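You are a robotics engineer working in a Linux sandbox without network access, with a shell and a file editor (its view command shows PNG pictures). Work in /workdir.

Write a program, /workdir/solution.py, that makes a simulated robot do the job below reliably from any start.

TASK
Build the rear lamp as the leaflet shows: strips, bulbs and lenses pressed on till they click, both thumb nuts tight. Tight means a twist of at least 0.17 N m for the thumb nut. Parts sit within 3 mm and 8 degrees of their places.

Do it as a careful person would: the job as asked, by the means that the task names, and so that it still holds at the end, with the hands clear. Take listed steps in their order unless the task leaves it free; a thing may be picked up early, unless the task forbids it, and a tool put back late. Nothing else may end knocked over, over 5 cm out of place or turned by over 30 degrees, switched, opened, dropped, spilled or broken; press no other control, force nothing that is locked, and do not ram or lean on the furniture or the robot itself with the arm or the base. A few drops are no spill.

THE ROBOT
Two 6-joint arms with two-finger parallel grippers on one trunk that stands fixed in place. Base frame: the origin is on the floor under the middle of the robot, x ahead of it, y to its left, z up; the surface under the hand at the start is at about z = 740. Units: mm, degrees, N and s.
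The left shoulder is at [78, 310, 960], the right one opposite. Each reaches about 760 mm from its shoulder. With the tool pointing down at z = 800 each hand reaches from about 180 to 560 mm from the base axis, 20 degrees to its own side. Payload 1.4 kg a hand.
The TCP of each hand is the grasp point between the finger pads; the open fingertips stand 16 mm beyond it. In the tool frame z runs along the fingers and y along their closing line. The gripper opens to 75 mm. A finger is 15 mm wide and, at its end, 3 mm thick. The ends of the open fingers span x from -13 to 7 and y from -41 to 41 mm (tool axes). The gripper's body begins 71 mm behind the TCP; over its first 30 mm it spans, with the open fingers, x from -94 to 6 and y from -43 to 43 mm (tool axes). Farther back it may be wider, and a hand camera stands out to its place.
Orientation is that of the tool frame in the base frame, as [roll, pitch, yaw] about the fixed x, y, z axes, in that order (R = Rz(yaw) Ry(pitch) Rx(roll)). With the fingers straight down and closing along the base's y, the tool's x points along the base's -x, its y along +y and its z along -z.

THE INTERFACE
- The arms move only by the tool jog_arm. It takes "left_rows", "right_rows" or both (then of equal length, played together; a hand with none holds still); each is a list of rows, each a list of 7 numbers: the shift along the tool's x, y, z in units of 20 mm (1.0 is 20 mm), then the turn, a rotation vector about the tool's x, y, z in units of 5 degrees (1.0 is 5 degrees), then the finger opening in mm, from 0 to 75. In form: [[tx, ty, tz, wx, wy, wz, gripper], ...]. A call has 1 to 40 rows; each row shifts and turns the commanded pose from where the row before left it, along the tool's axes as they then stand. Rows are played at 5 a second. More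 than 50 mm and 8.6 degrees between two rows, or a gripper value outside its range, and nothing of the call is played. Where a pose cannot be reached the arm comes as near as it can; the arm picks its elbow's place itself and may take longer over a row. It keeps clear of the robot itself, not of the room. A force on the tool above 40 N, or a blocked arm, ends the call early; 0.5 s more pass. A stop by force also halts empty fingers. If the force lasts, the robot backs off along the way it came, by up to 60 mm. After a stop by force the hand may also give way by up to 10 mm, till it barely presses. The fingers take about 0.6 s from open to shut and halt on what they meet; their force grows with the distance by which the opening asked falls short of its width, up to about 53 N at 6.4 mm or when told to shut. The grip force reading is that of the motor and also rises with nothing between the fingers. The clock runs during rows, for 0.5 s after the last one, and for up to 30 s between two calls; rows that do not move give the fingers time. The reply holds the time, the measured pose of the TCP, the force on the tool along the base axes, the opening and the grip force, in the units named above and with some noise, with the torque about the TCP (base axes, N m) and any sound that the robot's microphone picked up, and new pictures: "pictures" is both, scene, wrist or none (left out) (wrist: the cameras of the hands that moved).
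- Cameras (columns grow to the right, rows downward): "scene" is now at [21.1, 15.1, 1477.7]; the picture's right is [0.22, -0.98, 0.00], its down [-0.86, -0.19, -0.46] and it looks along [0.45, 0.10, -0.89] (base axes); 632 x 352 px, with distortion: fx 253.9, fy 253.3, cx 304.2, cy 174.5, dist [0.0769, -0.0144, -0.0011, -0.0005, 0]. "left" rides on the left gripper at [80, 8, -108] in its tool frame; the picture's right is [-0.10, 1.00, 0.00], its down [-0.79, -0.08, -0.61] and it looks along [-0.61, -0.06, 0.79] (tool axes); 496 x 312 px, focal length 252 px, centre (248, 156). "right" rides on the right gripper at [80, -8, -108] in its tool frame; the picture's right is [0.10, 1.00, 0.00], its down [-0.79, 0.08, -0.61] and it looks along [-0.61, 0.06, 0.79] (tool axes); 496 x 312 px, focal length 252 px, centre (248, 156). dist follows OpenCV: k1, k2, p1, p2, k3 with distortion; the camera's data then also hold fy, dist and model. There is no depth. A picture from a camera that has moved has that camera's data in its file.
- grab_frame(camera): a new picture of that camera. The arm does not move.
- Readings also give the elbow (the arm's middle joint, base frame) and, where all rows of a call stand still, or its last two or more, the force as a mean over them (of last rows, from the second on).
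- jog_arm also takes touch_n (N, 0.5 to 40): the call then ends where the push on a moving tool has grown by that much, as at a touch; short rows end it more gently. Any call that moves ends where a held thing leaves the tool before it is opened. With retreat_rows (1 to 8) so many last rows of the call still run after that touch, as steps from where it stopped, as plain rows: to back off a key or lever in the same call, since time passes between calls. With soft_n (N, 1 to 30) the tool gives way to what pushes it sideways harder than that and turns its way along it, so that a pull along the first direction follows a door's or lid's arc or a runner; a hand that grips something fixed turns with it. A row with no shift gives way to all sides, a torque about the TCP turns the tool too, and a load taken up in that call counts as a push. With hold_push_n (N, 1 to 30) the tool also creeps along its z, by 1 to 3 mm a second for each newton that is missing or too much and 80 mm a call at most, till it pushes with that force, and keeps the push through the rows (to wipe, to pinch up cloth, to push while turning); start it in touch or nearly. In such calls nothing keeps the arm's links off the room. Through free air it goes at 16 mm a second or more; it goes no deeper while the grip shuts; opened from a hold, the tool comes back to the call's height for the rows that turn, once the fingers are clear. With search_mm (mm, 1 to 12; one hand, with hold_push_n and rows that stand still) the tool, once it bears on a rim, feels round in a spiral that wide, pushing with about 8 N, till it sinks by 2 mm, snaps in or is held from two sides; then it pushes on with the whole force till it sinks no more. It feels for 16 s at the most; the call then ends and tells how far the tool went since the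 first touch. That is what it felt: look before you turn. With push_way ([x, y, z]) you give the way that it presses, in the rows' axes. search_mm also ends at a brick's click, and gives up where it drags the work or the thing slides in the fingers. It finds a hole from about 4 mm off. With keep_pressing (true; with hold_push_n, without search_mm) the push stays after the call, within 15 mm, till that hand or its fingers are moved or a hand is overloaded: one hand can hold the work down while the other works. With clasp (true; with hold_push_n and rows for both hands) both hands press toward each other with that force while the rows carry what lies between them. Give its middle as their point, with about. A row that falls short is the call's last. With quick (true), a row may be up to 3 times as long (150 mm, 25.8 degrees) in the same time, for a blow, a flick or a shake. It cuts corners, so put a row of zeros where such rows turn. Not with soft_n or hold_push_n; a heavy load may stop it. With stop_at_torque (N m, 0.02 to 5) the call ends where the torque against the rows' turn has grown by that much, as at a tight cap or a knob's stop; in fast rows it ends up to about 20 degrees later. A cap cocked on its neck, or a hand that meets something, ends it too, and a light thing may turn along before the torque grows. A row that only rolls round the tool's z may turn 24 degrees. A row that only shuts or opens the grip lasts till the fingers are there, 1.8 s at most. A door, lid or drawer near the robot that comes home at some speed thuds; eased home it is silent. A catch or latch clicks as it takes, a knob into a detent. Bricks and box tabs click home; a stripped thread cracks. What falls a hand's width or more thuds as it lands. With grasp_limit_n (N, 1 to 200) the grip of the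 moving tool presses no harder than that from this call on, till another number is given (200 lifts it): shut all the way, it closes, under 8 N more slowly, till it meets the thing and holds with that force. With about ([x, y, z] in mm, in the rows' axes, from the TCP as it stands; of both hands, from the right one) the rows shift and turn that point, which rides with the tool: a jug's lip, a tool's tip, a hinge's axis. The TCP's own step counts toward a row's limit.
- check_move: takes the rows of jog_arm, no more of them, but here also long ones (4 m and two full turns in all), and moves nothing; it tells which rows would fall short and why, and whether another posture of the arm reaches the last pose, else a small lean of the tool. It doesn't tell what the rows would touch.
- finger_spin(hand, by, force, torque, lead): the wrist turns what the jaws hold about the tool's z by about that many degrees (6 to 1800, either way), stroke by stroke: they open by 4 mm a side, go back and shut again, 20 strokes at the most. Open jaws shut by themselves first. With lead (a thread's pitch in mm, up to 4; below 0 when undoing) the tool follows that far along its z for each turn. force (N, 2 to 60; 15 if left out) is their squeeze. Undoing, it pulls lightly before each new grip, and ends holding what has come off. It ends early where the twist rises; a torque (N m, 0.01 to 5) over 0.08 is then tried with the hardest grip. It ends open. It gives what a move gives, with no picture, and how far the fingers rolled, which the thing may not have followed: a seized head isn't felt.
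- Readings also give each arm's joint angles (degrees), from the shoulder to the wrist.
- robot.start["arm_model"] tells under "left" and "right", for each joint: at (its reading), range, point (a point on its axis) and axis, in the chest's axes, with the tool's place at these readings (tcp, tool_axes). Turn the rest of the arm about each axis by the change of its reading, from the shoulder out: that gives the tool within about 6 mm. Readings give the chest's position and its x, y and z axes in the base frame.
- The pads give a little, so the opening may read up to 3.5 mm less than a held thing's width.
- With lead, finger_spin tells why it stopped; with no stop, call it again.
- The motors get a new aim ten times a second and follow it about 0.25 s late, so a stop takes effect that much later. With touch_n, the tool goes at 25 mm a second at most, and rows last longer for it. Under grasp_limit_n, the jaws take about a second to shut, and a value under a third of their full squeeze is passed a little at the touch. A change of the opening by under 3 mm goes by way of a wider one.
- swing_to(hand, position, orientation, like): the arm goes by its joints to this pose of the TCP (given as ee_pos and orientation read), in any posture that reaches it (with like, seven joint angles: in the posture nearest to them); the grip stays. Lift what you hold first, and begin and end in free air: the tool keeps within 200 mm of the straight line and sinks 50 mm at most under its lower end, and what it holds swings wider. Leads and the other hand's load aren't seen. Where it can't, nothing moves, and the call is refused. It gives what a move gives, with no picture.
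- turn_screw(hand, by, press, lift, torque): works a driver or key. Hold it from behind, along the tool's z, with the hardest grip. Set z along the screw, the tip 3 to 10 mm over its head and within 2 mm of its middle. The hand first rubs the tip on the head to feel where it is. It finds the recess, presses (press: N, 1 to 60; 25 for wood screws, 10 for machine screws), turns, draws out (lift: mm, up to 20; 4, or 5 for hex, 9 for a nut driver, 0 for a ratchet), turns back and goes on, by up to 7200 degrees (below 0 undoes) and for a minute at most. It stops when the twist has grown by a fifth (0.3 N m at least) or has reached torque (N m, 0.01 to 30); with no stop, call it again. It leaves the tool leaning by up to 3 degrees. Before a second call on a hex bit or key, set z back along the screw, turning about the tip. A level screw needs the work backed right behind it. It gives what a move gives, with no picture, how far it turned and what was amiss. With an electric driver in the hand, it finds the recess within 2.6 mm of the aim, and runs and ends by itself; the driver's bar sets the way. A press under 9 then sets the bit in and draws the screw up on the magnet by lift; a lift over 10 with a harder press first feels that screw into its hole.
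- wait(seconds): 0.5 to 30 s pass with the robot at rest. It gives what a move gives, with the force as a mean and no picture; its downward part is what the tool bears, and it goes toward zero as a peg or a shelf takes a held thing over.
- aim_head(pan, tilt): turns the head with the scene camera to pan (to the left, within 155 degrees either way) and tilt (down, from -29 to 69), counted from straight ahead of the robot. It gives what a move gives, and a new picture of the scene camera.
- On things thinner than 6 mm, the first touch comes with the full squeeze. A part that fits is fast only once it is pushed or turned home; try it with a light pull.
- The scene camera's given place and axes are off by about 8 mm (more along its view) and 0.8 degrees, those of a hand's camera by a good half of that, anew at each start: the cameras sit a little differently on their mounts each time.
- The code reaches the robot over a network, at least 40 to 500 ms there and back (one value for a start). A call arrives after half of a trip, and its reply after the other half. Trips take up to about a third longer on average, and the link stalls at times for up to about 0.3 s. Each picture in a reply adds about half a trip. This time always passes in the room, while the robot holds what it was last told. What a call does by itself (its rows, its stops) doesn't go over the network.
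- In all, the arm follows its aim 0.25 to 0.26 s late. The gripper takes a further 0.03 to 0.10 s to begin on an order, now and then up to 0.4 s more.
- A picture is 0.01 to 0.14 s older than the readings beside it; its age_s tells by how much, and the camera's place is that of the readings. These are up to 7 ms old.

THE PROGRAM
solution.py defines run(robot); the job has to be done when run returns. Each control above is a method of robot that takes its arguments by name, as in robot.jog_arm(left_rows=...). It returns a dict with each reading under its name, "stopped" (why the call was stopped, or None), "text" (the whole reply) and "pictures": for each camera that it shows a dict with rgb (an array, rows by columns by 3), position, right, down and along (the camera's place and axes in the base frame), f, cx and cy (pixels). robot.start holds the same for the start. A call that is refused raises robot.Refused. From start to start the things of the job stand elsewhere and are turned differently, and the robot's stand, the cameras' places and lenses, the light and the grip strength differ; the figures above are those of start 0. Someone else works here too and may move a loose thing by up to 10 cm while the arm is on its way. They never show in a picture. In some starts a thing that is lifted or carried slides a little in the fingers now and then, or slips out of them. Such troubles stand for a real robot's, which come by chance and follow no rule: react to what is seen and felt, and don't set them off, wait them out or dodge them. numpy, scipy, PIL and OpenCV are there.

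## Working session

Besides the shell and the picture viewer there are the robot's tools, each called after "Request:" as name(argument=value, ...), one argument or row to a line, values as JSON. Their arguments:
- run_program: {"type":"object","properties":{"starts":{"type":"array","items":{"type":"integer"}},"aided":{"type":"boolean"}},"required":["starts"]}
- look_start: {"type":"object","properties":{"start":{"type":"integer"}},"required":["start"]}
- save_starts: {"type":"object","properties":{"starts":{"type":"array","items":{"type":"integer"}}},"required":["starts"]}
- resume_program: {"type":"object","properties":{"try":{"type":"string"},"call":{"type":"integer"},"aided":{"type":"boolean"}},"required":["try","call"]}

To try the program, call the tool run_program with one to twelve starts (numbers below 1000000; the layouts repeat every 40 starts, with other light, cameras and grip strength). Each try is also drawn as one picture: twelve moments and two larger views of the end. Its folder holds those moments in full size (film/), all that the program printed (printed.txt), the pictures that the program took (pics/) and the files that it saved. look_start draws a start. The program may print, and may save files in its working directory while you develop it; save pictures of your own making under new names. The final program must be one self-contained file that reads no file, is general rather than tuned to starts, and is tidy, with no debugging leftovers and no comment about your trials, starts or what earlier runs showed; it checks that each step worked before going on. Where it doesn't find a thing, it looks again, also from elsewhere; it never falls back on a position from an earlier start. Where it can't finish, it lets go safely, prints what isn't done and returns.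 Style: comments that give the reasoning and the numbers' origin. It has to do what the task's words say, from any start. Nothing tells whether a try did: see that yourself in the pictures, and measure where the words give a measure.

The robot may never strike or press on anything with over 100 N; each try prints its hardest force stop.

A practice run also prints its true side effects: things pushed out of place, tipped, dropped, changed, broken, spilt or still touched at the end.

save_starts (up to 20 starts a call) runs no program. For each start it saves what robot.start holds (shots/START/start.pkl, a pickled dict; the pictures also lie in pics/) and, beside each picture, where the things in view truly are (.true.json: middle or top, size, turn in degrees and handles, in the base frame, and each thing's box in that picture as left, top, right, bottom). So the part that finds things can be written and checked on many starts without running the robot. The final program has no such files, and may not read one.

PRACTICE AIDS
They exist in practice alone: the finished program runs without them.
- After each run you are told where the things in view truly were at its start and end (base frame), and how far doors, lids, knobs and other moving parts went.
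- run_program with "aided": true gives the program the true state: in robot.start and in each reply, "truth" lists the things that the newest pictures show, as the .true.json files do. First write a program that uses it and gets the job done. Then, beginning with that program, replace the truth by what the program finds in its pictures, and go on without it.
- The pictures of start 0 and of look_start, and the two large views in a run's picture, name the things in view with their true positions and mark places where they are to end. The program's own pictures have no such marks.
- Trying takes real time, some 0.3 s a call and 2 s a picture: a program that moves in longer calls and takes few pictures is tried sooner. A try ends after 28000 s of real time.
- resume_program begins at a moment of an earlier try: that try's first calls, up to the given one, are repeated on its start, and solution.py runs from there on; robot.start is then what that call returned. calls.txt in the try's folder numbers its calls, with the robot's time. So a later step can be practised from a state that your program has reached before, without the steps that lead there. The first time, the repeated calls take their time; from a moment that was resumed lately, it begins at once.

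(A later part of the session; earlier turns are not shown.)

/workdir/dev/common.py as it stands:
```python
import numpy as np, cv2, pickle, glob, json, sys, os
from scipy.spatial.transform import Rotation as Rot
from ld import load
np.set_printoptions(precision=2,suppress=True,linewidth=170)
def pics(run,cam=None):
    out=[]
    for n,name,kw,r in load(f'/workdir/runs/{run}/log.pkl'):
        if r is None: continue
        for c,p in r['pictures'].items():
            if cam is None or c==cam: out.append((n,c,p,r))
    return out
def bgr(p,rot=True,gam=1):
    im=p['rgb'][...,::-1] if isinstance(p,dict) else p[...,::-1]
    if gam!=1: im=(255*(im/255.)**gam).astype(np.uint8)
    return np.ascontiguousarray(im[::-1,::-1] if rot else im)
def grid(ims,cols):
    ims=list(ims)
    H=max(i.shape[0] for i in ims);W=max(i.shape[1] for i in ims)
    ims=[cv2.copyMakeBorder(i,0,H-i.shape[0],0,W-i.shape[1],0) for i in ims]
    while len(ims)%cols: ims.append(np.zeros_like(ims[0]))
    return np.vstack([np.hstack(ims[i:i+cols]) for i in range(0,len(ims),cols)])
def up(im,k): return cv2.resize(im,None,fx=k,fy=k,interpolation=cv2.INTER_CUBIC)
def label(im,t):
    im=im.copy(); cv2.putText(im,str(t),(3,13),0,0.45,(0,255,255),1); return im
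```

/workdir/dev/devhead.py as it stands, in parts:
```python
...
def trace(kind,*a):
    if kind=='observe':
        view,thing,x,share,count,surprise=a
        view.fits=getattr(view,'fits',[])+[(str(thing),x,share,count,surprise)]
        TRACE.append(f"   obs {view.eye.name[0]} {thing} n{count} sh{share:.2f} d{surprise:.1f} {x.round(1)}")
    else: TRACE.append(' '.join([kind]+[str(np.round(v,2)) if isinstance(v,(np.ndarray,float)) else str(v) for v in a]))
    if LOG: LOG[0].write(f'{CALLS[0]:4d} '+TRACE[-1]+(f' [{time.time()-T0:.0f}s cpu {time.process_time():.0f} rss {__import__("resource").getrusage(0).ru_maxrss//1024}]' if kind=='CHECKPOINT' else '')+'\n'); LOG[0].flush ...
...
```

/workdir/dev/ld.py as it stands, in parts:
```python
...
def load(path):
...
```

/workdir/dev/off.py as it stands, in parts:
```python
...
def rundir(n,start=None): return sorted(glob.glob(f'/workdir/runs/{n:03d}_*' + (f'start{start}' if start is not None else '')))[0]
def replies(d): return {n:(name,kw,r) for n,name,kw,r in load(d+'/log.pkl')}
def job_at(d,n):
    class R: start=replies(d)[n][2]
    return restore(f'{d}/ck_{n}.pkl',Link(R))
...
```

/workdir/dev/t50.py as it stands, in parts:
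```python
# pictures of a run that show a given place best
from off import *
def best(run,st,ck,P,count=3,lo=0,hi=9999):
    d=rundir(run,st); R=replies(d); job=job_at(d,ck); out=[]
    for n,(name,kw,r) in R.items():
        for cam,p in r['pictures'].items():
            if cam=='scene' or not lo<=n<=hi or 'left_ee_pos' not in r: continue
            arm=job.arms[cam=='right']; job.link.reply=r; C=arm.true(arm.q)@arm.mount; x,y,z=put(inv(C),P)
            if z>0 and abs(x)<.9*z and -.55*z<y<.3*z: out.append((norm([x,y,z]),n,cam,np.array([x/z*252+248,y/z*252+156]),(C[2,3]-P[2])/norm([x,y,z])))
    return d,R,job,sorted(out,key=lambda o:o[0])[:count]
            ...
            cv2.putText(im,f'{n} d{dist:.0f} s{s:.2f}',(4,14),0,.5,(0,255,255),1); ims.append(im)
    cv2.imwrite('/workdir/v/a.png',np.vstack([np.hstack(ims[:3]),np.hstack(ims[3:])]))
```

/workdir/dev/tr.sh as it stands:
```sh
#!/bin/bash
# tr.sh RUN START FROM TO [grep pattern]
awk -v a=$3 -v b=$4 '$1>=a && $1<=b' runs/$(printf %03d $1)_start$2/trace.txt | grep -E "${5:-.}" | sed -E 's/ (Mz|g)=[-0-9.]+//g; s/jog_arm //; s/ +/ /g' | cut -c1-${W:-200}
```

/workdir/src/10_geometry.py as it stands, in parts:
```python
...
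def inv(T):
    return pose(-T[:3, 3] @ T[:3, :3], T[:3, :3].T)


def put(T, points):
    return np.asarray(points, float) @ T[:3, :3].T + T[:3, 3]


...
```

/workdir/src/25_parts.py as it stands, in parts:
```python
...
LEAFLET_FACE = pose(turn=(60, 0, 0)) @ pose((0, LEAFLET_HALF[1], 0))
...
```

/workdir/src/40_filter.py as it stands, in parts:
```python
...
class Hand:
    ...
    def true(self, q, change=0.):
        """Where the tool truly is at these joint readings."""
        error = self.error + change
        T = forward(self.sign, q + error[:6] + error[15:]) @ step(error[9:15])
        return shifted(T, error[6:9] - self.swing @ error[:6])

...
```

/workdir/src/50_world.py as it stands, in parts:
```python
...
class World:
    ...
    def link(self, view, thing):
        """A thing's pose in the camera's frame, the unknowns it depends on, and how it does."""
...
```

Request:
run_program(
  starts=[123,148,147,127,139,124,145,156,130,46],
  aided=true,
)

```text
start 123: the program ran to its end; ended at 248 s after 76 calls; force stops 0; side effects: none; picture: runs/033_start123/film.png
truly, at the start (base frame, mm): lamp housing middle [529.0, 199.0, 764.0], turned 91.0 degrees; reflector cup middle [521.0, 516.0, 747.0], turned -104.0 degrees; reflector cup middle [613.0, 483.0, 747.0], turned -121.0 degrees; reflector cup middle [418.0, -96.0, 747.0], turned -7.0 degrees; reflector cup middle [359.0, -317.0, 747.0], turned 109.0 degrees; bezel middle [315.0, 179.0, 744.0], turned -86.0 degrees; orange bulb middle [627.0, -239.0, 757.0], turned -173.0 degrees; orange lens middle [399.0, 468.0, 760.0], turned 59.0 degrees; red bulb middle [460.0, -30.0, 757.0], turned -178.0 degrees; red lens middle [401.0, 634.0, 760.0], turned 93.0 degrees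; white bulb middle [397.0, 97.0, 757.0], turned 38.0 degrees; clear lens middle [412.0, 313.0, 760.0], turned 82.0 degrees; red bulb middle [417.0, 23.0, 757.0], turned 177.0 degrees; red lens middle [609.0, 598.0, 760.0], turned 48.0 degrees; thumb nut middle [517.0, -54.0, 747.0], turned 107.0 degrees; reflex strip middle [300.0, 455.0, 747.0], turned -108.0 degrees
truly, at the end (base frame, mm): lamp housing middle [529.0, 199.0, 764.0], turned 91.0 degrees; reflector cup middle [521.0, 516.0, 747.0], turned -104.0 degrees; reflector cup middle [613.0, 483.0, 747.0], turned -121.0 degrees; reflector cup middle [418.0, -96.0, 747.0], turned -7.0 degrees; reflector cup middle [359.0, -317.0, 747.0], turned 109.0 degrees; bezel middle [315.0, 179.0, 744.0], turned -86.0 degrees; orange bulb middle [627.0, -239.0, 757.0], turned -173.0 degrees; orange lens middle [399.0, 468.0, 760.0], turned 59.0 degrees; red bulb middle [460.0, -30.0, 757.0], turned -178.0 degrees; red lens middle [401.0, 634.0, 760.0], turned 93.0 degrees; white bulb middle [397.0, 97.0, 757.0], turned 38.0 degrees; clear lens middle [412.0, 313.0, 760.0], turned 82.0 degrees; red bulb middle [417.0, 23.0, 757.0], turned 177.0 degrees; red lens middle [609.0, 598.0, 760.0], turned 48.0 degrees; thumb nut middle [517.0, -54.0, 747.0], turned 107.0 degrees; reflex strip middle [300.0, 455.0, 747.0], turned -108.0 degrees
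no place found to set the strip down; trying again
no place found to set the strip down; trying again
no place found to set the strip down; trying again
no place found to set the strip down; trying again
no place found to set the strip down; trying again
no place found to set the strip down; trying again
no place found to set the strip down
Giving up: no place found to set the strip down.
Not done: strip, cup, cup, cup, cup, orange bulb, red bulb, white bulb, red bulb, orange lens, red lens, white lens, red lens, bezel, nut, nut

start 148: the program ran to its end; ended at 455 s after 161 calls; force stops 0; side effects: none; picture: runs/033_start148/film.png
truly, at the start (base frame, mm): lamp housing middle [272.0, 484.0, 764.0], turned -45.0 degrees; reflector cup middle [266.0, 670.0, 747.0], turned -149.0 degrees; reflector cup middle [455.0, 493.0, 747.0], turned 93.0 degrees; reflector cup middle [410.0, 230.0, 747.0], turned 72.0 degrees; bezel middle [161.0, 378.0, 744.0], turned -47.0 degrees; orange bulb middle [291.0, 344.0, 757.0], turned -50.0 degrees; orange lens middle [335.0, 605.0, 760.0], turned -33.0 degrees; red bulb middle [446.0, 34.0, 757.0], turned -14.0 degrees; red lens middle [-62.0, 578.0, 760.0], turned -4.0 degrees; white bulb middle [649.0, 219.0, 757.0], turned -121.0 degrees; red bulb middle [643.0, 412.0, 757.0], turned 119.0 degrees; red lens middle [-81.0, 710.0, 760.0], turned -113.0 degrees; thumb nut middle [504.0, 377.0, 747.0], turned -137.0 degrees; reflex strip middle [-4.0, 785.0, 747.0], turned 84.0 degrees; thumb nut middle [649.0, 476.0, 747.0], turned -138.0 degrees; reflex strip middle [389.0, 102.0, 747.0], turned -51.0 degrees
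truly, at the end (base frame, mm): lamp housing middle [272.0, 484.0, 764.0], turned -45.0 degrees; reflector cup middle [186.0, 801.0, 747.0], turned 44.0 degrees; reflector cup middle [266.0, 670.0, 747.0], turned -149.0 degrees; reflector cup middle [455.0, 493.0, 747.0], turned 93.0 degrees; reflector cup middle [410.0, 230.0, 747.0], turned 72.0 degrees; bezel middle [161.0, 378.0, 744.0], turned -47.0 degrees; orange bulb middle [291.0, 344.0, 757.0], turned -50.0 degrees; orange lens middle [335.0, 605.0, 760.0], turned -33.0 degrees; red bulb middle [446.0, 34.0, 757.0], turned -14.0 degrees; red lens middle [-62.0, 578.0, 760.0], turned -4.0 degrees; white bulb middle [649.0, 219.0, 757.0], turned -121.0 degrees; clear lens middle [88.0, 663.0, 760.0], turned 57.0 degrees; red bulb middle [643.0, 412.0, 757.0], turned 119.0 degrees; red lens middle [-81.0, 710.0, 760.0], turned -113.0 degrees; thumb nut middle [504.0, 377.0, 747.0], turned -137.0 degrees; reflex strip middle [-4.0, 785.0, 747.0], turned 84.0 degrees
the right arm was stopped on its way; trying again
the right arm was stopped on its way; trying again
the right arm was stopped on its way; trying again
the right arm was stopped on its way; trying again
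the right arm was stopped on its way; trying again
the right arm was stopped on its way; trying again
the right arm was stopped on its way
Giving up: the right arm was stopped on its way.
Not done: strip, strip, cup, cup, cup, cup, orange bulb, red bulb, white bulb, red bulb, orange lens, red lens, white lens, red lens, bezel, nut, nut

start 147: the program ran to its end; ended at 1141 s after 449 calls; force stops 0; side effects: none; picture: runs/033_start147/film.png
truly, at the start (base frame, mm): lamp housing middle [385.0, 150.0, 764.0], turned -90.0 degrees; reflector cup middle [434.0, 439.0, 747.0], turned -161.0 degrees; reflector cup middle [516.0, 409.0, 747.0], turned -10.0 degrees; reflector cup middle [482.0, -110.0, 747.0], turned 162.0 degrees; reflector cup middle [292.0, -172.0, 747.0], turned -178.0 degrees; bezel middle [200.0, 154.0, 744.0], turned -87.0 degrees; orange bulb middle [282.0, -246.0, 757.0], turned 41.0 degrees; orange lens middle [310.0, 414.0, 760.0], turned 29.0 degrees; red bulb middle [286.0, 68.0, 757.0], turned 97.0 degrees; red lens middle [507.0, 283.0, 760.0], turned -95.0 degrees; white bulb middle [499.0, 25.0, 757.0], turned -31.0 degrees; clear lens middle [216.0, 435.0, 760.0], turned 32.0 degrees; red bulb middle [225.0, -290.0, 757.0], turned -143.0 degrees; red lens middle [359.0, 583.0, 760.0], turned 173.0 degrees; thumb nut middle [578.0, -292.0, 747.0], turned 166.0 degrees; reflex strip middle [222.0, 586.0, 747.0], turned 149.0 degrees
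truly, at the end (base frame, mm): lamp housing middle [383.0, 150.0, 764.0], turned -89.0 degrees; reflector cup middle [402.0, 113.0, 771.0], turned -42.0 degrees; bezel middle [200.0, 154.0, 744.0], turned -87.0 degrees; orange lens middle [399.0, 261.0, 784.0], turned -15.0 degrees; red lens middle [401.0, 187.0, 784.0], turned -112.0 degrees; clear lens middle [402.0, 113.0, 784.0], turned -69.0 degrees; red lens middle [403.0, 39.0, 784.0], turned 85.0 degrees; thumb nut middle [578.0, -292.0, 747.0], turned 166.0 degrees; reflex strip middle [341.0, 249.0, 771.0], turned -89.0 degrees; thumb nut middle [578.0, -134.0, 747.0], turned -104.0 degrees; reflex strip middle [344.0, 49.0, 771.0], turned -90.0 degrees
the orange bulb doesn't go in; trying again
the fingers don't get to the red bulb; trying again
the fingers don't get to the bezel; trying again
the bezel doesn't show clearly; trying again
the fingers don't get to the bezel; trying again
the bezel doesn't show clearly; trying again
the fingers don't get to the bezel; trying again
the bezel doesn't show clearly; trying again
the fingers don't get to the bezel
Giving up: the fingers don't get to the bezel.
Not done: bezel, nut, nut

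start 127: the program ran to its end; ended at 1135 s after 472 calls; force stops 0; side effects: none; picture: runs/033_start127/film.png
truly, at the start (base frame, mm): lamp housing middle [480.0, 225.0, 764.0], turned -95.0 degrees; reflector cup middle [463.0, 492.0, 747.0], turned -97.0 degrees; reflector cup middle [610.0, 338.0, 747.0], turned 97.0 degrees; reflector cup middle [579.0, -159.0, 747.0], turned 62.0 degrees; reflector cup middle [340.0, -237.0, 747.0], turned 7.0 degrees; bezel middle [297.0, 245.0, 744.0], turned -87.0 degrees; orange bulb middle [584.0, 170.0, 757.0], turned -2.0 degrees; orange lens middle [597.0, 646.0, 760.0], turned 102.0 degrees; red bulb middle [640.0, 109.0, 757.0], turned -109.0 degrees; red lens middle [592.0, 516.0, 760.0], turned 24.0 degrees; white bulb middle [636.0, -42.0, 757.0], turned 87.0 degrees; clear lens middle [364.0, 522.0, 760.0], turned -153.0 degrees; red bulb middle [497.0, -63.0, 763.0], turned -124.0 degrees; red lens middle [445.0, 622.0, 760.0], turned -121.0 degrees; thumb nut middle [570.0, -89.0, 747.0], turned 96.0 degrees; reflex strip middle [273.0, 515.0, 747.0], turned -90.0 degrees
truly, at the end (base frame, mm): lamp housing middle [482.0, 225.0, 764.0], turned -94.0 degrees; reflector cup middle [496.0, 187.0, 771.0], turned 130.0 degrees; bezel middle [500.0, 224.0, 772.0], turned -94.0 degrees; orange lens middle [508.0, 334.0, 784.0], turned 80.0 degrees; red lens middle [503.0, 260.0, 784.0], turned 3.0 degrees; white bulb middle [497.0, 187.0, 781.0], turned 87.0 degrees; clear lens middle [497.0, 187.0, 784.0], turned 147.0 degrees; red lens middle [491.0, 113.0, 784.0], turned 170.0 degrees; thumb nut middle [540.0, 403.0, 776.0], turned 91.0 degrees; reflex strip middle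 [433.0, 128.0, 771.0], turned 86.0 degrees; thumb nut middle [302.0, -59.0, 747.0], turned 160.0 degrees; reflex strip middle [449.0, 328.0, 771.0], turned -94.0 degrees
the strip isn't where it was; trying again
the cup doesn't go in; trying again
the red bulb doesn't go in; trying again
the fingers missed the nut on its stud; trying again
the fingers missed the nut on its stud; trying again
the fingers missed the nut on its stud
Giving up: the fingers missed the nut on its stud.
Not done: nut, nut

start 139: the program ran to its end; ended at 438 s after 164 calls; force stops 0; side effects: none; picture: runs/033_start139/film.png
truly, at the start (base frame, mm): lamp housing middle [485.0, 100.0, 764.0], turned -90.0 degrees; reflector cup middle [782.0, 305.0, 747.0], turned -43.0 degrees; reflector cup middle [614.0, 266.0, 747.0], turned 167.0 degrees; reflector cup middle [619.0, -385.0, 747.0], turned -72.0 degrees; reflector cup middle [556.0, -156.0, 747.0], turned 39.0 degrees; bezel middle [311.0, 131.0, 744.0], turned -96.0 degrees; orange bulb middle [294.0, -192.0, 757.0], turned -117.0 degrees; orange lens middle [615.0, 126.0, 760.0], turned -131.0 degrees; red bulb middle [262.0, 153.0, 757.0], turned 156.0 degrees; red lens middle [658.0, 555.0, 760.0], turned -72.0 degrees; white bulb middle [668.0, -204.0, 757.0], turned 175.0 degrees; clear lens middle [540.0, 474.0, 760.0], turned -45.0 degrees; red bulb middle [628.0, -26.0, 757.0], turned -48.0 degrees; red lens middle [311.0, 370.0, 760.0], turned 172.0 degrees; thumb nut middle [397.0, -2.0, 747.0], turned 176.0 degrees; reflex strip middle [317.0, 531.0, 747.0], turned 90.0 degrees
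truly, at the end (base frame, mm): lamp housing middle [485.0, 100.0, 764.0], turned -90.0 degrees; reflector cup middle [807.0, 302.0, 747.0], turned -63.0 degrees; reflector cup middle [504.0, 211.0, 771.0], turned 153.0 degrees; reflector cup middle [619.0, -385.0, 747.0], turned -72.0 degrees; reflector cup middle [502.0, 137.0, 771.0], turned 130.0 degrees; bezel middle [311.0, 131.0, 744.0], turned -96.0 degrees; orange bulb middle [294.0, -192.0, 757.0], turned -117.0 degrees; orange lens middle [615.0, 126.0, 760.0], turned -131.0 degrees; red bulb middle [262.0, 153.0, 757.0], turned 156.0 degrees; red lens middle [658.0, 555.0, 760.0], turned -72.0 degrees; white bulb middle [668.0, -204.0, 757.0], turned 175.0 degrees; clear lens middle [540.0, 474.0, 760.0], turned -45.0 degrees; red bulb middle [628.0, -26.0, 757.0], turned -48.0 degrees; red lens middle [311.0, 370.0, 760.0], turned 172.0 degrees; thumb nut middle [397.0, -2.0, 747.0], turned 176.0 degrees; reflex strip middle [444.0, 200.0, 771.0], turned -90.0 degrees
the fingers missed the cup; trying again
the cup isn't where it was; trying again
the cup is out of the hands' reach; trying again
the cup is out of the hands' reach; trying again
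the cup is out of the hands' reach; trying again
the cup is out of the hands' reach; trying again
the cup is out of the hands' reach
Giving up: the cup is out of the hands' reach.
Not done: cup, cup, orange bulb, red bulb, white bulb, red bulb, orange lens, red lens, white lens, red lens, bezel, nut, nut

start 124: the program ran to its end; ended at 1685 s after 755 calls; force stops 0; side effects: none; picture: runs/033_start124/film.png
truly, at the start (base frame, mm): lamp housing middle [385.0, 250.0, 764.0], turned -90.0 degrees; reflector cup middle [363.0, 533.0, 747.0], turned -33.0 degrees; reflector cup middle [437.0, 618.0, 747.0], turned -112.0 degrees; reflector cup middle [549.0, -207.0, 747.0], turned -105.0 degrees; reflector cup middle [456.0, -269.0, 747.0], turned -40.0 degrees; bezel middle [230.0, 224.0, 744.0], turned -87.0 degrees; orange bulb middle [533.0, -106.0, 757.0], turned 20.0 degrees; orange lens middle [505.0, 344.0, 760.0], turned -111.0 degrees; red bulb middle [510.0, 218.0, 757.0], turned -79.0 degrees; white bulb middle [294.0, 220.0, 757.0], turned -14.0 degrees; clear lens middle [532.0, 665.0, 760.0], turned -73.0 degrees; red bulb middle [508.0, 167.0, 757.0], turned 91.0 degrees; red lens middle [234.0, 481.0, 760.0], turned 66.0 degrees; thumb nut middle [535.0, -14.0, 747.0], turned -112.0 degrees; reflex strip middle [455.0, 519.0, 747.0], turned -127.0 degrees; thumb nut middle [465.0, 1.0, 747.0], turned -92.0 degrees
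truly, at the end (base frame, mm): lamp housing middle [383.0, 248.0, 764.0], turned -90.0 degrees; reflector cup middle [402.0, 285.0, 771.0], turned 150.0 degrees; reflector cup middle [401.0, 211.0, 771.0], turned -15.0 degrees; reflector cup middle [402.0, 138.0, 771.0], turned 4.0 degrees; bezel middle [230.0, 224.0, 744.0], turned -87.0 degrees; orange lens middle [401.0, 359.0, 784.0], turned -110.0 degrees; red bulb middle [401.0, 285.0, 781.0], turned -90.0 degrees; red lens middle [185.0, 590.0, 760.0], turned 75.0 degrees; white bulb middle [401.0, 211.0, 781.0], turned 89.0 degrees; clear lens middle [532.0, 665.0, 760.0], turned -73.0 degrees; red bulb middle [401.0, 137.0, 781.0], turned 92.0 degrees; red lens middle [339.0, 523.0, 760.0], turned -107.0 degrees; thumb nut middle [535.0, -14.0, 747.0], turned -112.0 degrees; reflex strip middle [342.0, 348.0, 771.0], turned -90.0 degrees; thumb nut middle [465.0, 1.0, 747.0], turned -92.0 degrees; reflex strip middle [342.0, 148.0, 771.0], turned 90.0 degrees
the red lens doesn't go in; trying again
the red lens doesn't go in; trying again
the red lens doesn't go in; trying again
the red lens doesn't go in; trying again
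the red lens doesn't go in; trying again
the red lens doesn't go in; trying again
the red lens doesn't go in
Giving up: the red lens doesn't go in.
Not done: red lens, white lens, red lens, bezel, nut, nut

start 145: the program ran to its end; ended at 1984 s after 827 calls; force stops 1, the hardest at 48 N; side effects: none; picture: runs/033_start145/film.png
truly, at the start (base frame, mm): lamp housing middle [502.0, 288.0, 764.0], turned -91.0 degrees; reflector cup middle [559.0, 622.0, 747.0], turned -141.0 degrees; reflector cup middle [653.0, 684.0, 747.0], turned -105.0 degrees; reflector cup middle [559.0, -122.0, 747.0], turned -25.0 degrees; reflector cup middle [390.0, -74.0, 747.0], turned -120.0 degrees; bezel middle [320.0, 312.0, 744.0], turned -87.0 degrees; orange bulb middle [620.0, 157.0, 757.0], turned -155.0 degrees; orange lens middle [469.0, 647.0, 760.0], turned -95.0 degrees; red bulb middle [267.0, -22.0, 757.0], turned 116.0 degrees; red lens middle [310.0, 787.0, 760.0], turned 12.0 degrees; white bulb middle [348.0, -200.0, 757.0], turned -25.0 degrees; clear lens middle [305.0, 581.0, 760.0], turned -80.0 degrees; red bulb middle [406.0, 19.0, 757.0], turned -79.0 degrees; red lens middle [652.0, 526.0, 760.0], turned -103.0 degrees; thumb nut middle [607.0, 324.0, 747.0], turned -127.0 degrees; reflex strip middle [500.0, 782.0, 747.0], turned 2.0 degrees
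truly, at the end (base frame, mm): lamp housing middle [456.0, 261.0, 764.0], turned -90.0 degrees; reflector cup middle [441.0, 274.0, 771.0], turned 167.0 degrees; reflector cup middle [474.0, 150.0, 771.0], turned 12.0 degrees; reflector cup middle [474.0, 223.0, 771.0], turned -27.0 degrees; bezel middle [320.0, 312.0, 744.0], turned -87.0 degrees; orange lens middle [474.0, 372.0, 784.0], turned -119.0 degrees; red bulb middle [474.0, 150.0, 781.0], turned 92.0 degrees; red lens middle [310.0, 787.0, 760.0], turned 12.0 degrees; white bulb middle [593.0, 158.0, 749.0], turned -33.0 degrees; clear lens middle [319.0, 46.0, 760.0], turned 4.0 degrees; red bulb middle [423.0, 303.0, 773.0], turned 111.0 degrees; red lens middle [477.0, 309.0, 784.0], turned -106.0 degrees; thumb nut middle [607.0, 324.0, 747.0], turned -127.0 degrees; reflex strip middle [415.0, 161.0, 771.0], turned -90.0 degrees; thumb nut middle [310.0, -42.0, 747.0], turned -49.0 degrees; reflex strip middle [415.0, 361.0, 771.0], turned -90.0 degrees
the red lens doesn't go in; trying again
the red lens doesn't go in; trying again
the red lens doesn't go in; trying again
the white lens doesn't go in; trying again
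the white lens doesn't go in; trying again
the white lens doesn't go in; trying again
the white lens doesn't go in; trying again
the white lens doesn't go in; trying again
the white lens doesn't go in; trying again
the white lens doesn't go in
Giving up: the white lens doesn't go in.
Not done: white lens, red lens, bezel, nut, nut

start 156: the program ran to its end; ended at 2125 s after 828 calls; force stops 0; side effects: none; picture: runs/033_start156/film.png
truly, at the start (base frame, mm): lamp housing middle [461.0, 247.0, 764.0], turned -92.0 degrees; reflector cup middle [621.0, 399.0, 747.0], turned -156.0 degrees; reflector cup middle [524.0, 531.0, 747.0], turned -31.0 degrees; reflector cup middle [382.0, -197.0, 747.0], turned -108.0 degrees; reflector cup middle [575.0, 92.0, 747.0], turned -42.0 degrees; bezel middle [315.0, 269.0, 744.0], turned -82.0 degrees; orange bulb middle [400.0, -7.0, 757.0], turned 178.0 degrees; orange lens middle [701.0, 676.0, 760.0], turned -73.0 degrees; red bulb middle [622.0, -160.0, 757.0], turned 82.0 degrees; red lens middle [331.0, 716.0, 760.0], turned 154.0 degrees; white bulb middle [543.0, 23.0, 757.0], turned -172.0 degrees; clear lens middle [308.0, 582.0, 760.0], turned -94.0 degrees; red bulb middle [284.0, 26.0, 757.0], turned -88.0 degrees; red lens middle [629.0, 251.0, 760.0], turned -162.0 degrees; thumb nut middle [339.0, -44.0, 747.0], turned -15.0 degrees; reflex strip middle [379.0, 513.0, 747.0], turned 170.0 degrees
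truly, at the end (base frame, mm): lamp housing middle [445.0, 246.0, 764.0], turned -90.0 degrees; reflector cup middle [463.0, 284.0, 771.0], turned 58.0 degrees; reflector cup middle [464.0, 209.0, 771.0], turned -61.0 degrees; reflector cup middle [465.0, 136.0, 771.0], turned -58.0 degrees; bezel middle [315.0, 269.0, 744.0], turned -82.0 degrees; orange lens middle [462.0, 357.0, 784.0], turned -95.0 degrees; red bulb middle [464.0, 135.0, 781.0], turned 90.0 degrees; red lens middle [331.0, 716.0, 760.0], turned 154.0 degrees; white bulb middle [463.0, 209.0, 781.0], turned -91.0 degrees; clear lens middle [308.0, 582.0, 760.0], turned -94.0 degrees; red bulb middle [463.0, 283.0, 781.0], turned -89.0 degrees; red lens middle [292.0, 23.0, 760.0], turned 3.0 degrees; thumb nut middle [339.0, -44.0, 747.0], turned -15.0 degrees; reflex strip middle [403.0, 346.0, 771.0], turned -90.0 degrees; thumb nut middle [491.0, -245.0, 747.0], turned 100.0 degrees; reflex strip middle [405.0, 146.0, 771.0], turned 91.0 degrees
the cup isn't where it was; trying again
the red lens doesn't go in; trying again
the red lens doesn't go in; trying again
the red lens doesn't go in; trying again
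the red lens doesn't go in; trying again
the red lens doesn't go in; trying again
the red lens doesn't go in; trying again
the red lens doesn't go in
Giving up: the red lens doesn't go in.
Not done: red lens, white lens, red lens, bezel, nut, nut

start 130: the program ran to its end; ended at 1332 s after 552 calls; force stops 0; side effects: none; picture: runs/033_start130/film.png
truly, at the start (base frame, mm): lamp housing middle [433.0, 223.0, 764.0], turned -90.0 degrees; reflector cup middle [579.0, 344.0, 747.0], turned -169.0 degrees; reflector cup middle [525.0, 542.0, 747.0], turned -134.0 degrees; reflector cup middle [247.0, -32.0, 747.0], turned -84.0 degrees; reflector cup middle [387.0, -309.0, 747.0], turned 110.0 degrees; bezel middle [274.0, 206.0, 744.0], turned -94.0 degrees; orange bulb middle [545.0, -109.0, 757.0], turned -119.0 degrees; orange lens middle [429.0, 484.0, 760.0], turned -87.0 degrees; red bulb middle [292.0, 254.0, 757.0], turned -83.0 degrees; white bulb middle [344.0, 203.0, 757.0], turned -77.0 degrees; clear lens middle [305.0, 521.0, 760.0], turned 125.0 degrees; red bulb middle [321.0, 120.0, 757.0], turned -168.0 degrees; red lens middle [391.0, 675.0, 760.0], turned 84.0 degrees; thumb nut middle [539.0, 183.0, 747.0], turned 109.0 degrees; reflex strip middle [501.0, 653.0, 747.0], turned 72.0 degrees; thumb nut middle [486.0, -19.0, 747.0], turned 161.0 degrees
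truly, at the end (base frame, mm): lamp housing middle [434.0, 223.0, 764.0], turned -90.0 degrees; reflector cup middle [452.0, 186.0, 771.0], turned -40.0 degrees; bezel middle [452.0, 224.0, 771.0], turned -90.0 degrees; orange lens middle [452.0, 334.0, 784.0], turned -119.0 degrees; red lens middle [452.0, 260.0, 784.0], turned -81.0 degrees; clear lens middle [452.0, 186.0, 784.0], turned 65.0 degrees; red lens middle [452.0, 112.0, 784.0], turned 12.0 degrees; thumb nut middle [452.0, 398.0, 783.0], turned 171.0 degrees; reflex strip middle [393.0, 323.0, 771.0], turned 91.0 degrees; thumb nut middle [452.0, 48.0, 783.0], turned 147.0 degrees; reflex strip middle [393.0, 123.0, 771.0], turned 90.0 degrees
The lamp is built.

start 46: the program ran to its end; ended at 920 s after 326 calls; force stops 0; side effects: none; picture: runs/033_start46/film.png
truly, at the start (base frame, mm): lamp housing middle [519.0, 296.0, 764.0], turned 85.0 degrees; reflector cup middle [429.0, 623.0, 747.0], turned 179.0 degrees; reflector cup middle [352.0, 38.0, 747.0], turned -89.0 degrees; reflector cup middle [669.0, 20.0, 747.0], turned -115.0 degrees; bezel middle [349.0, 304.0, 744.0], turned -101.0 degrees; orange bulb middle [371.0, -144.0, 757.0], turned 117.0 degrees; orange lens middle [526.0, 577.0, 760.0], turned -53.0 degrees; red bulb middle [618.0, -73.0, 757.0], turned -148.0 degrees; red lens middle [339.0, 781.0, 760.0], turned -179.0 degrees; white bulb middle [667.0, -56.0, 757.0], turned 112.0 degrees; clear lens middle [302.0, 548.0, 760.0], turned -17.0 degrees; red bulb middle [403.0, 21.0, 757.0], turned 119.0 degrees; red lens middle [644.0, 646.0, 760.0], turned -78.0 degrees; thumb nut middle [538.0, 21.0, 747.0], turned -93.0 degrees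; reflex strip middle [308.0, 665.0, 747.0], turned 55.0 degrees; thumb nut middle [309.0, -183.0, 747.0], turned 174.0 degrees
truly, at the end (base frame, mm): lamp housing middle [509.0, 298.0, 764.0], turned 83.0 degrees; reflector cup middle [497.0, 336.0, 771.0], turned 99.0 degrees; reflector cup middle [505.0, 409.0, 771.0], turned 143.0 degrees; reflector cup middle [478.0, 190.0, 771.0], turned -66.0 degrees; reflector cup middle [487.0, 264.0, 771.0], turned -99.0 degrees; bezel middle [349.0, 304.0, 744.0], turned -101.0 degrees; orange bulb middle [477.0, 190.0, 781.0], turned 84.0 degrees; orange lens middle [526.0, 577.0, 760.0], turned -53.0 degrees; red bulb middle [322.0, 33.0, 749.0], turned -161.0 degrees; red lens middle [339.0, 781.0, 760.0], turned -179.0 degrees; white bulb middle [496.0, 337.0, 781.0], turned -98.0 degrees; clear lens middle [302.0, 548.0, 760.0], turned -17.0 degrees; red bulb middle [487.0, 263.0, 781.0], turned 85.0 degrees; red lens middle [644.0, 646.0, 760.0], turned -78.0 degrees; thumb nut middle [538.0, 21.0, 747.0], turned -93.0 degrees; reflex strip middle [563.0, 392.0, 771.0], turned -97.0 degrees
the cup isn't where it was; trying again
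the red bulb doesn't go in; trying again
the red bulb doesn't show clearly; trying again
the red bulb isn't where it was; trying again
the red bulb isn't where it was; trying again
the red bulb isn't where it was; trying again
the red bulb isn't where it was; trying again
the red bulb isn't where it was
Giving up: the red bulb isn't where it was.
Not done: red bulb, orange lens, red lens, white lens, red lens, bezel, nut, nut
```

```bash
cd /workdir; cat > dev/ev.sh <<'E'
#!/bin/bash
# ev.sh RUN START FROM TO : the events of a run on one line
awk -v a=${3:-0} -v b=${4:-9999} '$1>=a && $1<=b' runs/$(printf %03d $1)_start$2/trace.txt | grep -E "TROUBLE|plan|CHECKPOINT|heard" | sed -E 's/jog_arm.*heard:/~/; s/CHECKPOINT/CK/; s/\[[0-9]*s cpu.*//; s/stopped in.*//; s/\.[0-9]*//g; s/ +/ /g; s/ 7[34][0-9] ?\]/]/g' | awk '{printf "%s;", $0} END {print ""}' | cut -c1-${W:-1500}
E
chmod +x dev/ev.sh; dev/ev.sh 33 124 225 330; n=$(grep "CHECKPOINT red lens over" runs/033_start124/trace.txt | head -1 | cut -c1-4); dev/tr.sh 33 124 $((n-1)) $((n+12)) | cut -c1-170
```

```text
 226 CK red bulb over ; 230 ~ snap; 234 CK red bulb on ; 234 plan orange lens left direct 0 [504 345]; 242 CK orange lens over ; 248 ~ snap; 252 CK orange lens on ; 252 plan red lens left direct 0 [232 481]; 260 CK red lens over ; 274 CK red lens over ; 288 CK red lens over ; 302 CK red lens over ; 315 TROUBLE the red lens doesn't go in; 323 plan red lens left direct 0 [340 525];
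 259 l 14 t=497.6 p=[403.1, 287.6, 844.8] F=[-0.7, 0.1, 1.2] o=51.7
 259 obs l housing n70 sh0.99 d2.2 [ 1.3 -0.6 0.3 -0.1 -0.1 0.3]
 259 obs l red lens n74 sh0.73 d1.0 [ 0.2 0.6 -0.4 0.4 -0.2 -0.1]
 259 obs l red lens n76 sh0.79 d0.7 [ 0.2 0.7 -0.2 1.6 -0.9 0.1]
 260 l 3 t=498.9 p=[402.0, 286.4, 825.6] F=[-0.1, 0.0, 0.3] o=51.7
 260 obs l housing n73 sh0.99 d2.4 [ 0.9 -0.8 0.8 -0.1 -0.2 -0.1]
 260 obs l red lens n74 sh0.73 d0.3 [ 0. 0.1 -0. 0.2 -0.1 -0. ]
 260 obs l red lens n76 sh0.79 d0.5 [ 0. 0.2 0.2 1.2 -0.7 0.2]
 260 CHECKPOINT red lens over [617s cpu 44 rss 128]
 260 COMPARE red lens [-0.57 0.28 -0.65] 0.0
 261 l 4 t=500.4 p=[402.4, 286.1, 822.5] F=[-2.75, -0.13, -0.14] o=51.7
 262 l 5 t=501.9 p=[402.7, 286.4, 818.7] F=[-0.22, 0.16, 0.68] o=51.7
 262 lower 15 [-0.03 0.41 15.41 0.19 0.04 -0.18] 0.68
 263 l 5 t=503.5 p=[402.1, 286.4, 814.1] F=[-1.68, -0.44, 0.35] o=51.7
 263 lower 11 [-0.5 -0.07 10.84 0.19 0.04 -0.18] 0.35
 264 l 5 t=505.0 p=[403.1, 286.4, 810.6] F=[-0.82, 0.07, 0.74] o=51.7
 264 lower 7 [ 0.17 0.6 7.34 0.19 0.04 -0.18] 0.74
 265 l 5 t=506.6 p=[402.7, 286.3, 806.6] F=[-1.17, 0.28, 0.42] o=51.7
 265 lower 3 [-0.08 0.19 3.37 0.19 0.04 -0.18] 0.42
 266 l 5 t=508.2 p=[402.7, 286.0, 803.0] F=[1.03, 0.23, 3.87] o=51.7
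 266 lower -1 [ 0.1 -0.07 -0.22 0.19 0.04 -0.18] 3.87
 267 l 5 t=509.7 p=[402.4, 285.5, 802.3] F=[-1.65, 0.63, 9.55] o=51.7
 267 lower -5 [ 0.22 -0.74 -0.92 0.05 0.05 -0.28] 9.55
 268 l 5 t=511.3 p=[402.1, 285.2, 801.5] F=[2.34, 1.0, 17.27] o=51.7
 268 lower -9 [ 0.3 -1.27 -1.71 -0.1 -0.09 -0.18] 17.27
 269 l 5 t=512.8 p=[401.0, 285.5, 800.6] F=[2.33, 1.91, 23.25] o=51.7
 269 lower -13 [-0.77 -1.98 -2.63 -0.31 -0.01 -0.17] 23.25
 270 l 5 t=514.4 p=[399.4, 285.6, 799.1] F=[0.38, 0.69, 28.18] o=51.7
 270 lower -17 [-2.19 -3.24 -4.18 -0.58 0.28 -0.17] 28.18
 271 l 3 {'hold_push_n': 26, 'search_mm': 4, 'push_way': [-0.023783841906924254, 0.003165266425208434, 0.999712113536994]} t=531.1 p=[402.4, 284.0, 802.4] F=[0.49, 0.75, 
 271 felt [ 0.85 -1.85 -0.93 0.09 0.76 -1.09] 9.8 False
 272 l 2 t=532.1 p=[402.4, 283.5, 803.6] F=[2.9, 0.9, 1.1] o=51.7
```

```bash
cd /workdir; cat > dev/tmp.py <<'E'
from t50 import *
ims=[]
for st,ck,Ps in ((124,252,((185,590,760),(234,481,760))),(156,0,((331,716,760),(629,251,760))),(127,0,((592,516,760),(445,622,760)))):
    d=rundir(33,st); cks=sorted(int(f.split('_')[-1][:-4]) for f in glob.glob(d+'/ck_*.pkl'))
    for P in Ps:
        d,R,job,out=best(33,st,cks[0],P,40,0,300)
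        dist,n,cam,u,s=[o for o in out if o[4]>.7][0]
        im=R[n][2]['pictures'][cam]['rgb']; h=int(252*40/dist)
        c=cv2.getRectSubPix(im,(2*h,2*h),tuple(u.astype(float))); c=cv2.resize(bgr(c,False,.7),(270,270),interpolation=cv2.INTER_CUBIC); cv2.putText(c,f'{st} {n} {dist:.0f}',(4,14),0,.5,(0,255,255),1); ims.append(c)
    print([ (t['size'],t['centre']) for n in R for t in R[n][2].get('truth') or [] if t['name']=='red lens'][:2])
cv2.imwrite('/workdir/v/a.png',np.hstack(ims))
E
python dev/tmp.py; ls v | head -50
```

```text
[([57.0, 57.0, 40.0], [234.0, 481.0, 760.0]), ([57.0, 57.0, 40.0], [234.0, 481.0, 760.0])]
[([57.0, 57.0, 40.0], [331.0, 716.0, 760.0]), ([57.0, 57.0, 40.0], [629.0, 251.0, 760.0])]
[([57.0, 57.0, 40.0], [592.0, 516.0, 760.0]), ([57.0, 57.0, 40.0], [445.0, 622.0, 760.0])]
a.png
b.png
c.png
cu_bezel.png
cu_bulb.png
cu_cup.png
cu_lens.png
cu_nut.png
cu_strip.png
o.txt
s0.png
sc0.png
sc16.png
sc24.png
sc32.png
sc8.png
```

View /workdir/v/a.png

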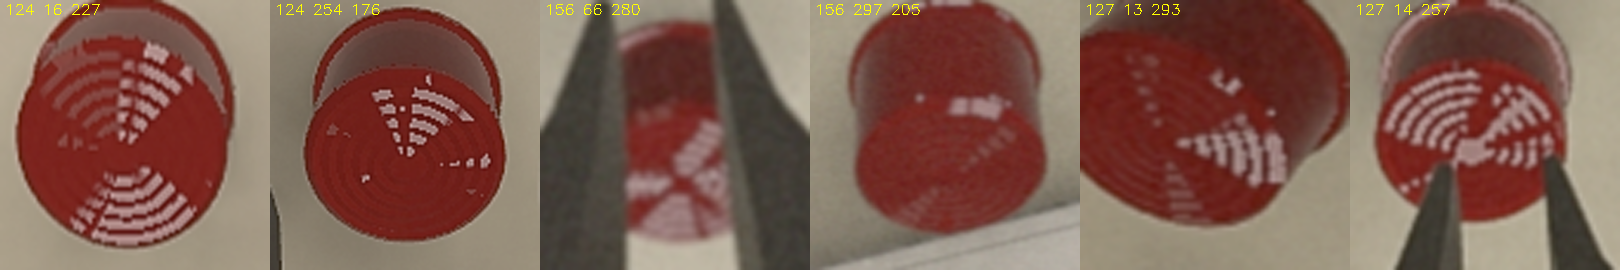

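```bash
cd /workdir; W=2500 dev/ev.sh 33 145 290 700; grep -l "plan red lens" runs/*/trace.txt | grep -v 033 | while read f; do echo $f $(grep -E "plan red lens|CHECKPOINT red lens on" $f | cut -c1-75 | tr -s ' '); done; python - <<'E'
import json,glob
for f in glob.glob('/workdir/shots/0/pics/*scene*.true.json'):
    T=json.load(open(f)); T=T if isinstance(T,list) else T.get('things',T)
    print([(t['name'],t.get('centre')) for t in T if 'lens' in t['name']])
E
```

```text
 294 CK red lens over ; 311 CK red lens over ; 327 TROUBLE the red lens doesn't go in; 329 ~ pop, pop; 336 plan red lens left direct 0 [319 51]; 344 CK red lens over ; 360 CK red lens over ; 376 CK red lens over ; 392 CK red lens over ; 408 TROUBLE the red lens doesn't go in; 416 plan red lens left direct 0 [314 51]; 424 CK red lens over ; 440 CK red lens over ; 456 CK red lens over ; 472 CK red lens over ; 487 TROUBLE the red lens doesn't go in; 495 plan red lens left direct 0 [314 50]; 503 CK red lens over ; 511 CK red lens over ; 519 ~ pop; 519 CK red lens over ; 521 ~ snap; 525 CK red lens on ; 525 plan white lens left direct 0 [302 583]; 533 CK white lens over ; 540 CK white lens over ; 546 CK white lens over ; 553 CK white lens over ; 559 TROUBLE the white lens doesn't go in; 567 plan white lens left direct 0 [320 44]; 575 CK white lens over ; 582 CK white lens over ; 589 CK white lens over ; 596 CK white lens over ; 602 TROUBLE the white lens doesn't go in; 610 plan white lens left direct 0 [315 49]; 618 CK white lens over ; 624 CK white lens over ; 631 CK white lens over ; 640 CK white lens over ; 646 TROUBLE the white lens doesn't go in; 654 plan white lens left direct 0 [315 47]; 662 CK white lens over ; 668 CK white lens over ; 675 CK white lens over ; 682 CK white lens over ; 688 TROUBLE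 the white lens doesn't go in; 696 plan white lens left direct 0 [313 49];
runs/023_start0/trace.txt 234 plan red lens left direct 30.0 [617.72 495.84 739.78] 252 CHECKPOINT red lens on [437s cpu 17] 270 plan red lens left direct 10.0 [465.28 552. 739.88] 288 CHECKPOINT red lens on [507s cpu 21]
[('orange lens', [431.0, 419.0, 760.0]), ('red lens', [618.0, 500.0, 760.0]), ('clear lens', [252.0, 453.0, 760.0]), ('red lens', [463.0, 556.0, 760.0])]
```

```bash
cd /workdir; cat > dev/tmp.py <<'E'
from off import *
ims=[]
for st in (130,147):
    d=rundir(33,st); R=replies(d)
    ns=[int(l[:4]) for l in open(d+'/trace.txt') if 'plan red lens' in l]
    for n in ns[:2]:
        m=[k for k in range(n+1,n+6) if R[k][2]['pictures']][1]
        p=list(R[m][2]['pictures'].values())[0]['rgb']; ims.append(cv2.resize(bgr(p[10:190,150:350],False,.7),(400,360),interpolation=cv2.INTER_CUBIC))
cv2.imwrite('/workdir/v/a.png',np.hstack(ims))
# sharpest leaflet view
d=rundir(33,130); R=replies(d); cks=sorted(int(f.split('_')[-1][:-4]) for f in glob.glob(d+'/ck_*.pkl')); job=job_at(d,cks[0]); L=job.world.leaflet.T@LEAFLET_FACE
best=[]
for n,(name,kw,r) in R.items():
    for cam,p in r['pictures'].items():
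        if cam!='scene':
            job.link.reply=r; arm=job.arms[cam=='right']; C=arm.true(arm.q)@arm.mount; x,y,z=put(inv(C),L[:3,3])
            if z>0 and abs(x)<.6*z and -.5*z<y<0: best.append((z,n,cam))
print(sorted(best)[:5])
E
python dev/tmp.py; ls runs | head -30 | tr '\n' ' '
```

```text
[(604.1810213976953, 24, 'right')]
002_start1 004_start0 005_start0 005_start40 005_start80 006_start41 006_start43 006_start44 006_start47 006_start55 006_start64 007_start0 008_start0 009_start0 010_start0 011_start0 012_start0 013_start0 014_start0 015_start0 016_start0 017_start0 018_start0 019_start0 020_start0 021_start0 022_start0 023_start0 024_start0 025_start0 
```

View /workdir/v/a.png

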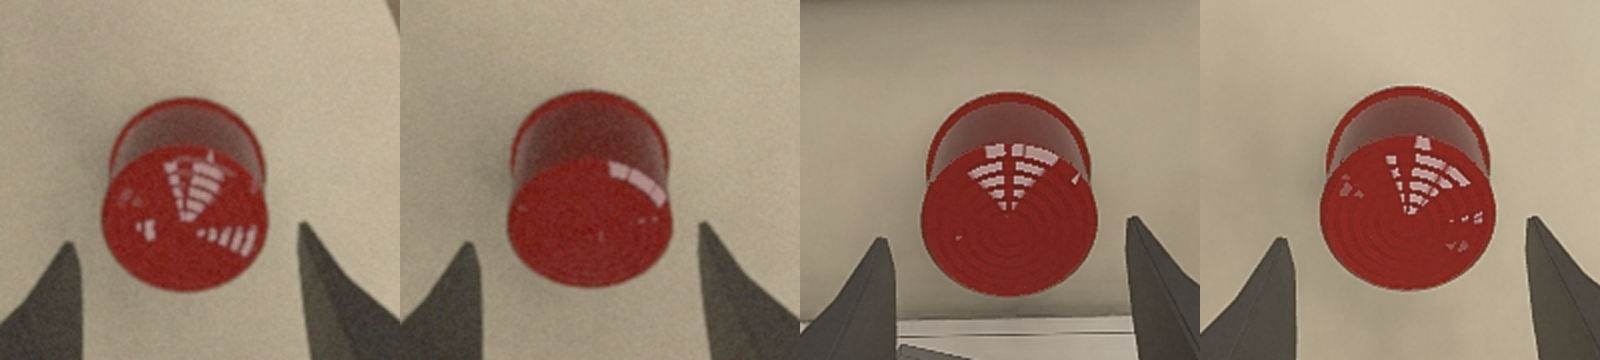

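```bash
cd /workdir; for s in 147 127 46; do echo == $s; grep -E "COMPARE.*bulb|blade |TROUBLE|plan .*bulb|felt" runs/033_start$s/trace.txt | awk '$1>150 && $1<330' | sed -E 's/blade ([0-9]+) \[.*\] \[/blade \1 [/' | cut -c1-100 | tr -s ' ' | head -34; done
```

```text
== 147
 192 plan orange bulb left direct 30.0 [ 282.63 -246.26 741.06]
 199 blade 20 [ 0.13 -0.46 0.57 -0.02 -0.13 0.04]
 201 COMPARE orange bulb [-0.73 0.25 0.46] -17.12
 205 felt [-1.3 -0.7 8.01 -1.06 -0.68 -0.6 ] 9.83 False
 208 COMPARE orange bulb [-0.42 -0.18 0.53] -16.59
 212 felt [-1.11 -1. 7.68 -0.45 -0.23 -0.18] 9.89 False
 215 COMPARE orange bulb [-0.7 -0.65 0.7 ] -16.08
 219 felt [ 0.8 -0.88 8.4 -0.68 -0.2 -0.15] 9.88 False
 222 COMPARE orange bulb [-0.7 -1.47 1.12] -15.18
 226 felt [ 0.01 -0.41 5.26 -0.32 -0.74 -2.51] 9.74 False
 229 COMPARE orange bulb [-0.01 -6.11 1.62] -13.85
 233 felt [ 5.65 -7.58 7.63 -1.18 0.79 0.25] 10.1 False
 236 COMPARE orange bulb [-1.84 -6.12 0.92] -13.55
 239 felt [ 0.2 -1.49 8.63 -6.11 -0.18 -0.05] 9.53 False
 241 TROUBLE the orange bulb doesn't go in
 249 plan orange bulb left direct 30.0 [392.46 400.75 740.13]
 256 blade 10 [ 0.13 -1.28 -0.1 -1.64 0.08 3.28]
 258 COMPARE orange bulb [-0.31 -0.38 0.44] -0.1
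 266 plan red bulb right direct 30.0 [286.56 68.49 740.87]
 274 blade 100 [ 0.4 -0.2 0.31 -0.72 -0.67 1.38]
 276 COMPARE red bulb [-0.75 -0.32 0.58] 1.64
 285 plan white bulb left direct 30.0 [499.3 24.8 739.35]
 293 blade 150 [ 0.02 -0.2 0.71 -0.3 0.07 -1.46]
 295 COMPARE white bulb [ 0.08 0.66 -0.15] 0.99
 304 plan red bulb left direct 30.0 [ 224.63 -289.72 741.32]
 307 TROUBLE the fingers don't get to the red bulb
 309 plan red bulb right direct 30.0 [ 224.85 -289.77 741.43]
 317 blade 40 [ 0.12 0.31 0.14 0.3 -0.15 -1.47]
 319 COMPARE red bulb [-0.64 -0.17 1.28] -2.36
== 127
 193 felt [0.49 0.66 0.35 0.18 0.03 0. ] 2.25 True
 197 plan orange bulb left direct 30.0 [583.24 166.67 740.01]
 204 blade 0 [ 1.52 -0.5 -0.22 -0.22 -0.66 -1.14]
 206 COMPARE orange bulb [-0.03 0.2 -0.08] -0.22
 215 plan red bulb left direct 30.0 [638.76 105.15 739.82]
 222 blade 60 [ 0.08 -0.33 1. -0.63 -0.18 -0.41]
 224 COMPARE red bulb [-0.16 -0.33 1.16] -11.12
 229 felt [ 0.34 -1.66 0.14 -1.16 -1.12 -0.58] 5.17 False
 232 COMPARE red bulb [-0.41 0.31 -0.02] -4.1
 241 plan white bulb right direct 47.0 [634.16 -46.25 739.71]
 250 blade 80 [-0.01 -0.57 0.1 -1.01 0.07 3.17]
 252 COMPARE white bulb [-0.15 -0.04 0.95] -2.58
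 261 plan red bulb left direct 30.0 [494.74 -65.84 745.86]
 269 blade 30 [ 0.07 -0.1 -0.8 0.09 0.09 -0.84]
 271 COMPARE red bulb [ 0.66 -0.65 1.64] -27.44
 274 felt [-2.98 -0.34 7.51 -5.86 0.72 0.94] 9.58 False
 277 COMPARE red bulb [ 0.2 -1.53 1.25] -28.14
 280 felt [-0.87 -0.49 8.29 -4.91 0.88 1.85] 9.69 False
 283 COMPARE red bulb [ 0.54 -0.74 0.96] -28.56
 286 felt [ 2.53 4.66 9.34 -2.25 0.71 0.28] 9.81 False
 289 COMPARE red bulb [ 0.32 -0.84 0.88] -28.87
 292 felt [ 0.31 -1.14 8.52 -0.32 0.02 -0.28] 9.84 False
 295 COMPARE red bulb [ 0.33 -0.95 1.38] -28.51
 299 felt [-0.11 -3.59 8.53 -2.41 -1.42 -0.11] 9.81 False
 302 COMPARE red bulb [-0.07 -0.41 1.22] -28.16
 306 felt [ 0.13 -0.15 6.73 -0.37 0.61 -1.33] 9.81 False
 308 TROUBLE the red bulb doesn't go in
 316 plan red bulb left direct 30.0 [271.61 -9.51 740.09]
 323 blade 30 [-0.3 -0.33 0.53 -1.15 0.59 -4.78]
 325 COMPARE red bulb [0.21 1.65 0.39] -1.4
== 46
 157 blade 110 [-0.47 -0.33 0.39 -1.01 0.7 6.13]
 159 COMPARE orange bulb [-0.57 -1.17 0.54] -1.45
 167 plan red bulb left direct 30.0 [402.61 23.46 740.14]
 174 blade 110 [-0.38 -0.28 0.31 -0.61 0.61 1.81]
 176 COMPARE red bulb [-0.23 -0.2 -0.07] -1.69
 184 plan white bulb right relay 47.0 [667.45 -49.65 740. ]
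 199 plan white bulb left direct 30.0 [264.56 -1.1 739.68]
 207 blade 100 [-0.19 0.31 0.64 0.22 0.66 6.42]
 209 COMPARE white bulb [-0.28 -0.22 0.02] 0.84
 217 plan red bulb left direct 47.0 [619.15 -67.33 739.88]
 225 blade 150 [ 0.11 0.22 0.73 0.39 -0.34 -0.41]
 227 COMPARE red bulb [-1.36 -0.18 -3.26] -62.14
 232 felt [-4.18 2.41 4.21 2.14 3.84 0.92] 9.64 False
 235 COMPARE red bulb [-0.85 0.32 1.1 ] -64.96
 239 felt [-0. 0.98 8.37 0.9 4.45 1.12] 9.47 False
 242 COMPARE red bulb [-0.34 -0.2 0.86] -65.49
 245 felt [ 2.72 -0.21 8.97 0.03 3.75 -0.36] 9.58 False
 248 COMPARE red bulb [-0.52 -0.28 0.98] -65.49
 251 felt [1.03 4.66 8.49 1.78 4.43 0.29] 9.46 False
 254 COMPARE red bulb [ 1.1 -0.85 0.73] -64.64
 257 felt [ 2.64 1.96 8.34 1.2 3.12 -0.56] 9.42 False
 260 COMPARE red bulb [ 1.61 -0.27 0.49] -64.4
 263 felt [ 5.45 -6.31 6.59 -2.57 0.09 -1.99] 9.88 False
 265 TROUBLE the red bulb doesn't go in
 273 plan red bulb left direct 30.0 [315.93 46.82 740. ]
 275 TROUBLE the red bulb doesn't show clearly
 277 plan red bulb left direct 30.0 [315.93 46.82 740. ]
 279 TROUBLE the red bulb isn't where it was
 287 plan red bulb left direct 30.0 [326.45 19.14 739.98]
 289 TROUBLE the red bulb isn't where it was
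 298 plan red bulb left direct 30.0 [326.56 19.09 739.99]
 300 TROUBLE the red bulb isn't where it was
 309 plan red bulb left direct 30.0 [326.7 19.02 739.99]
 311 TROUBLE the red bulb isn't where it was
```

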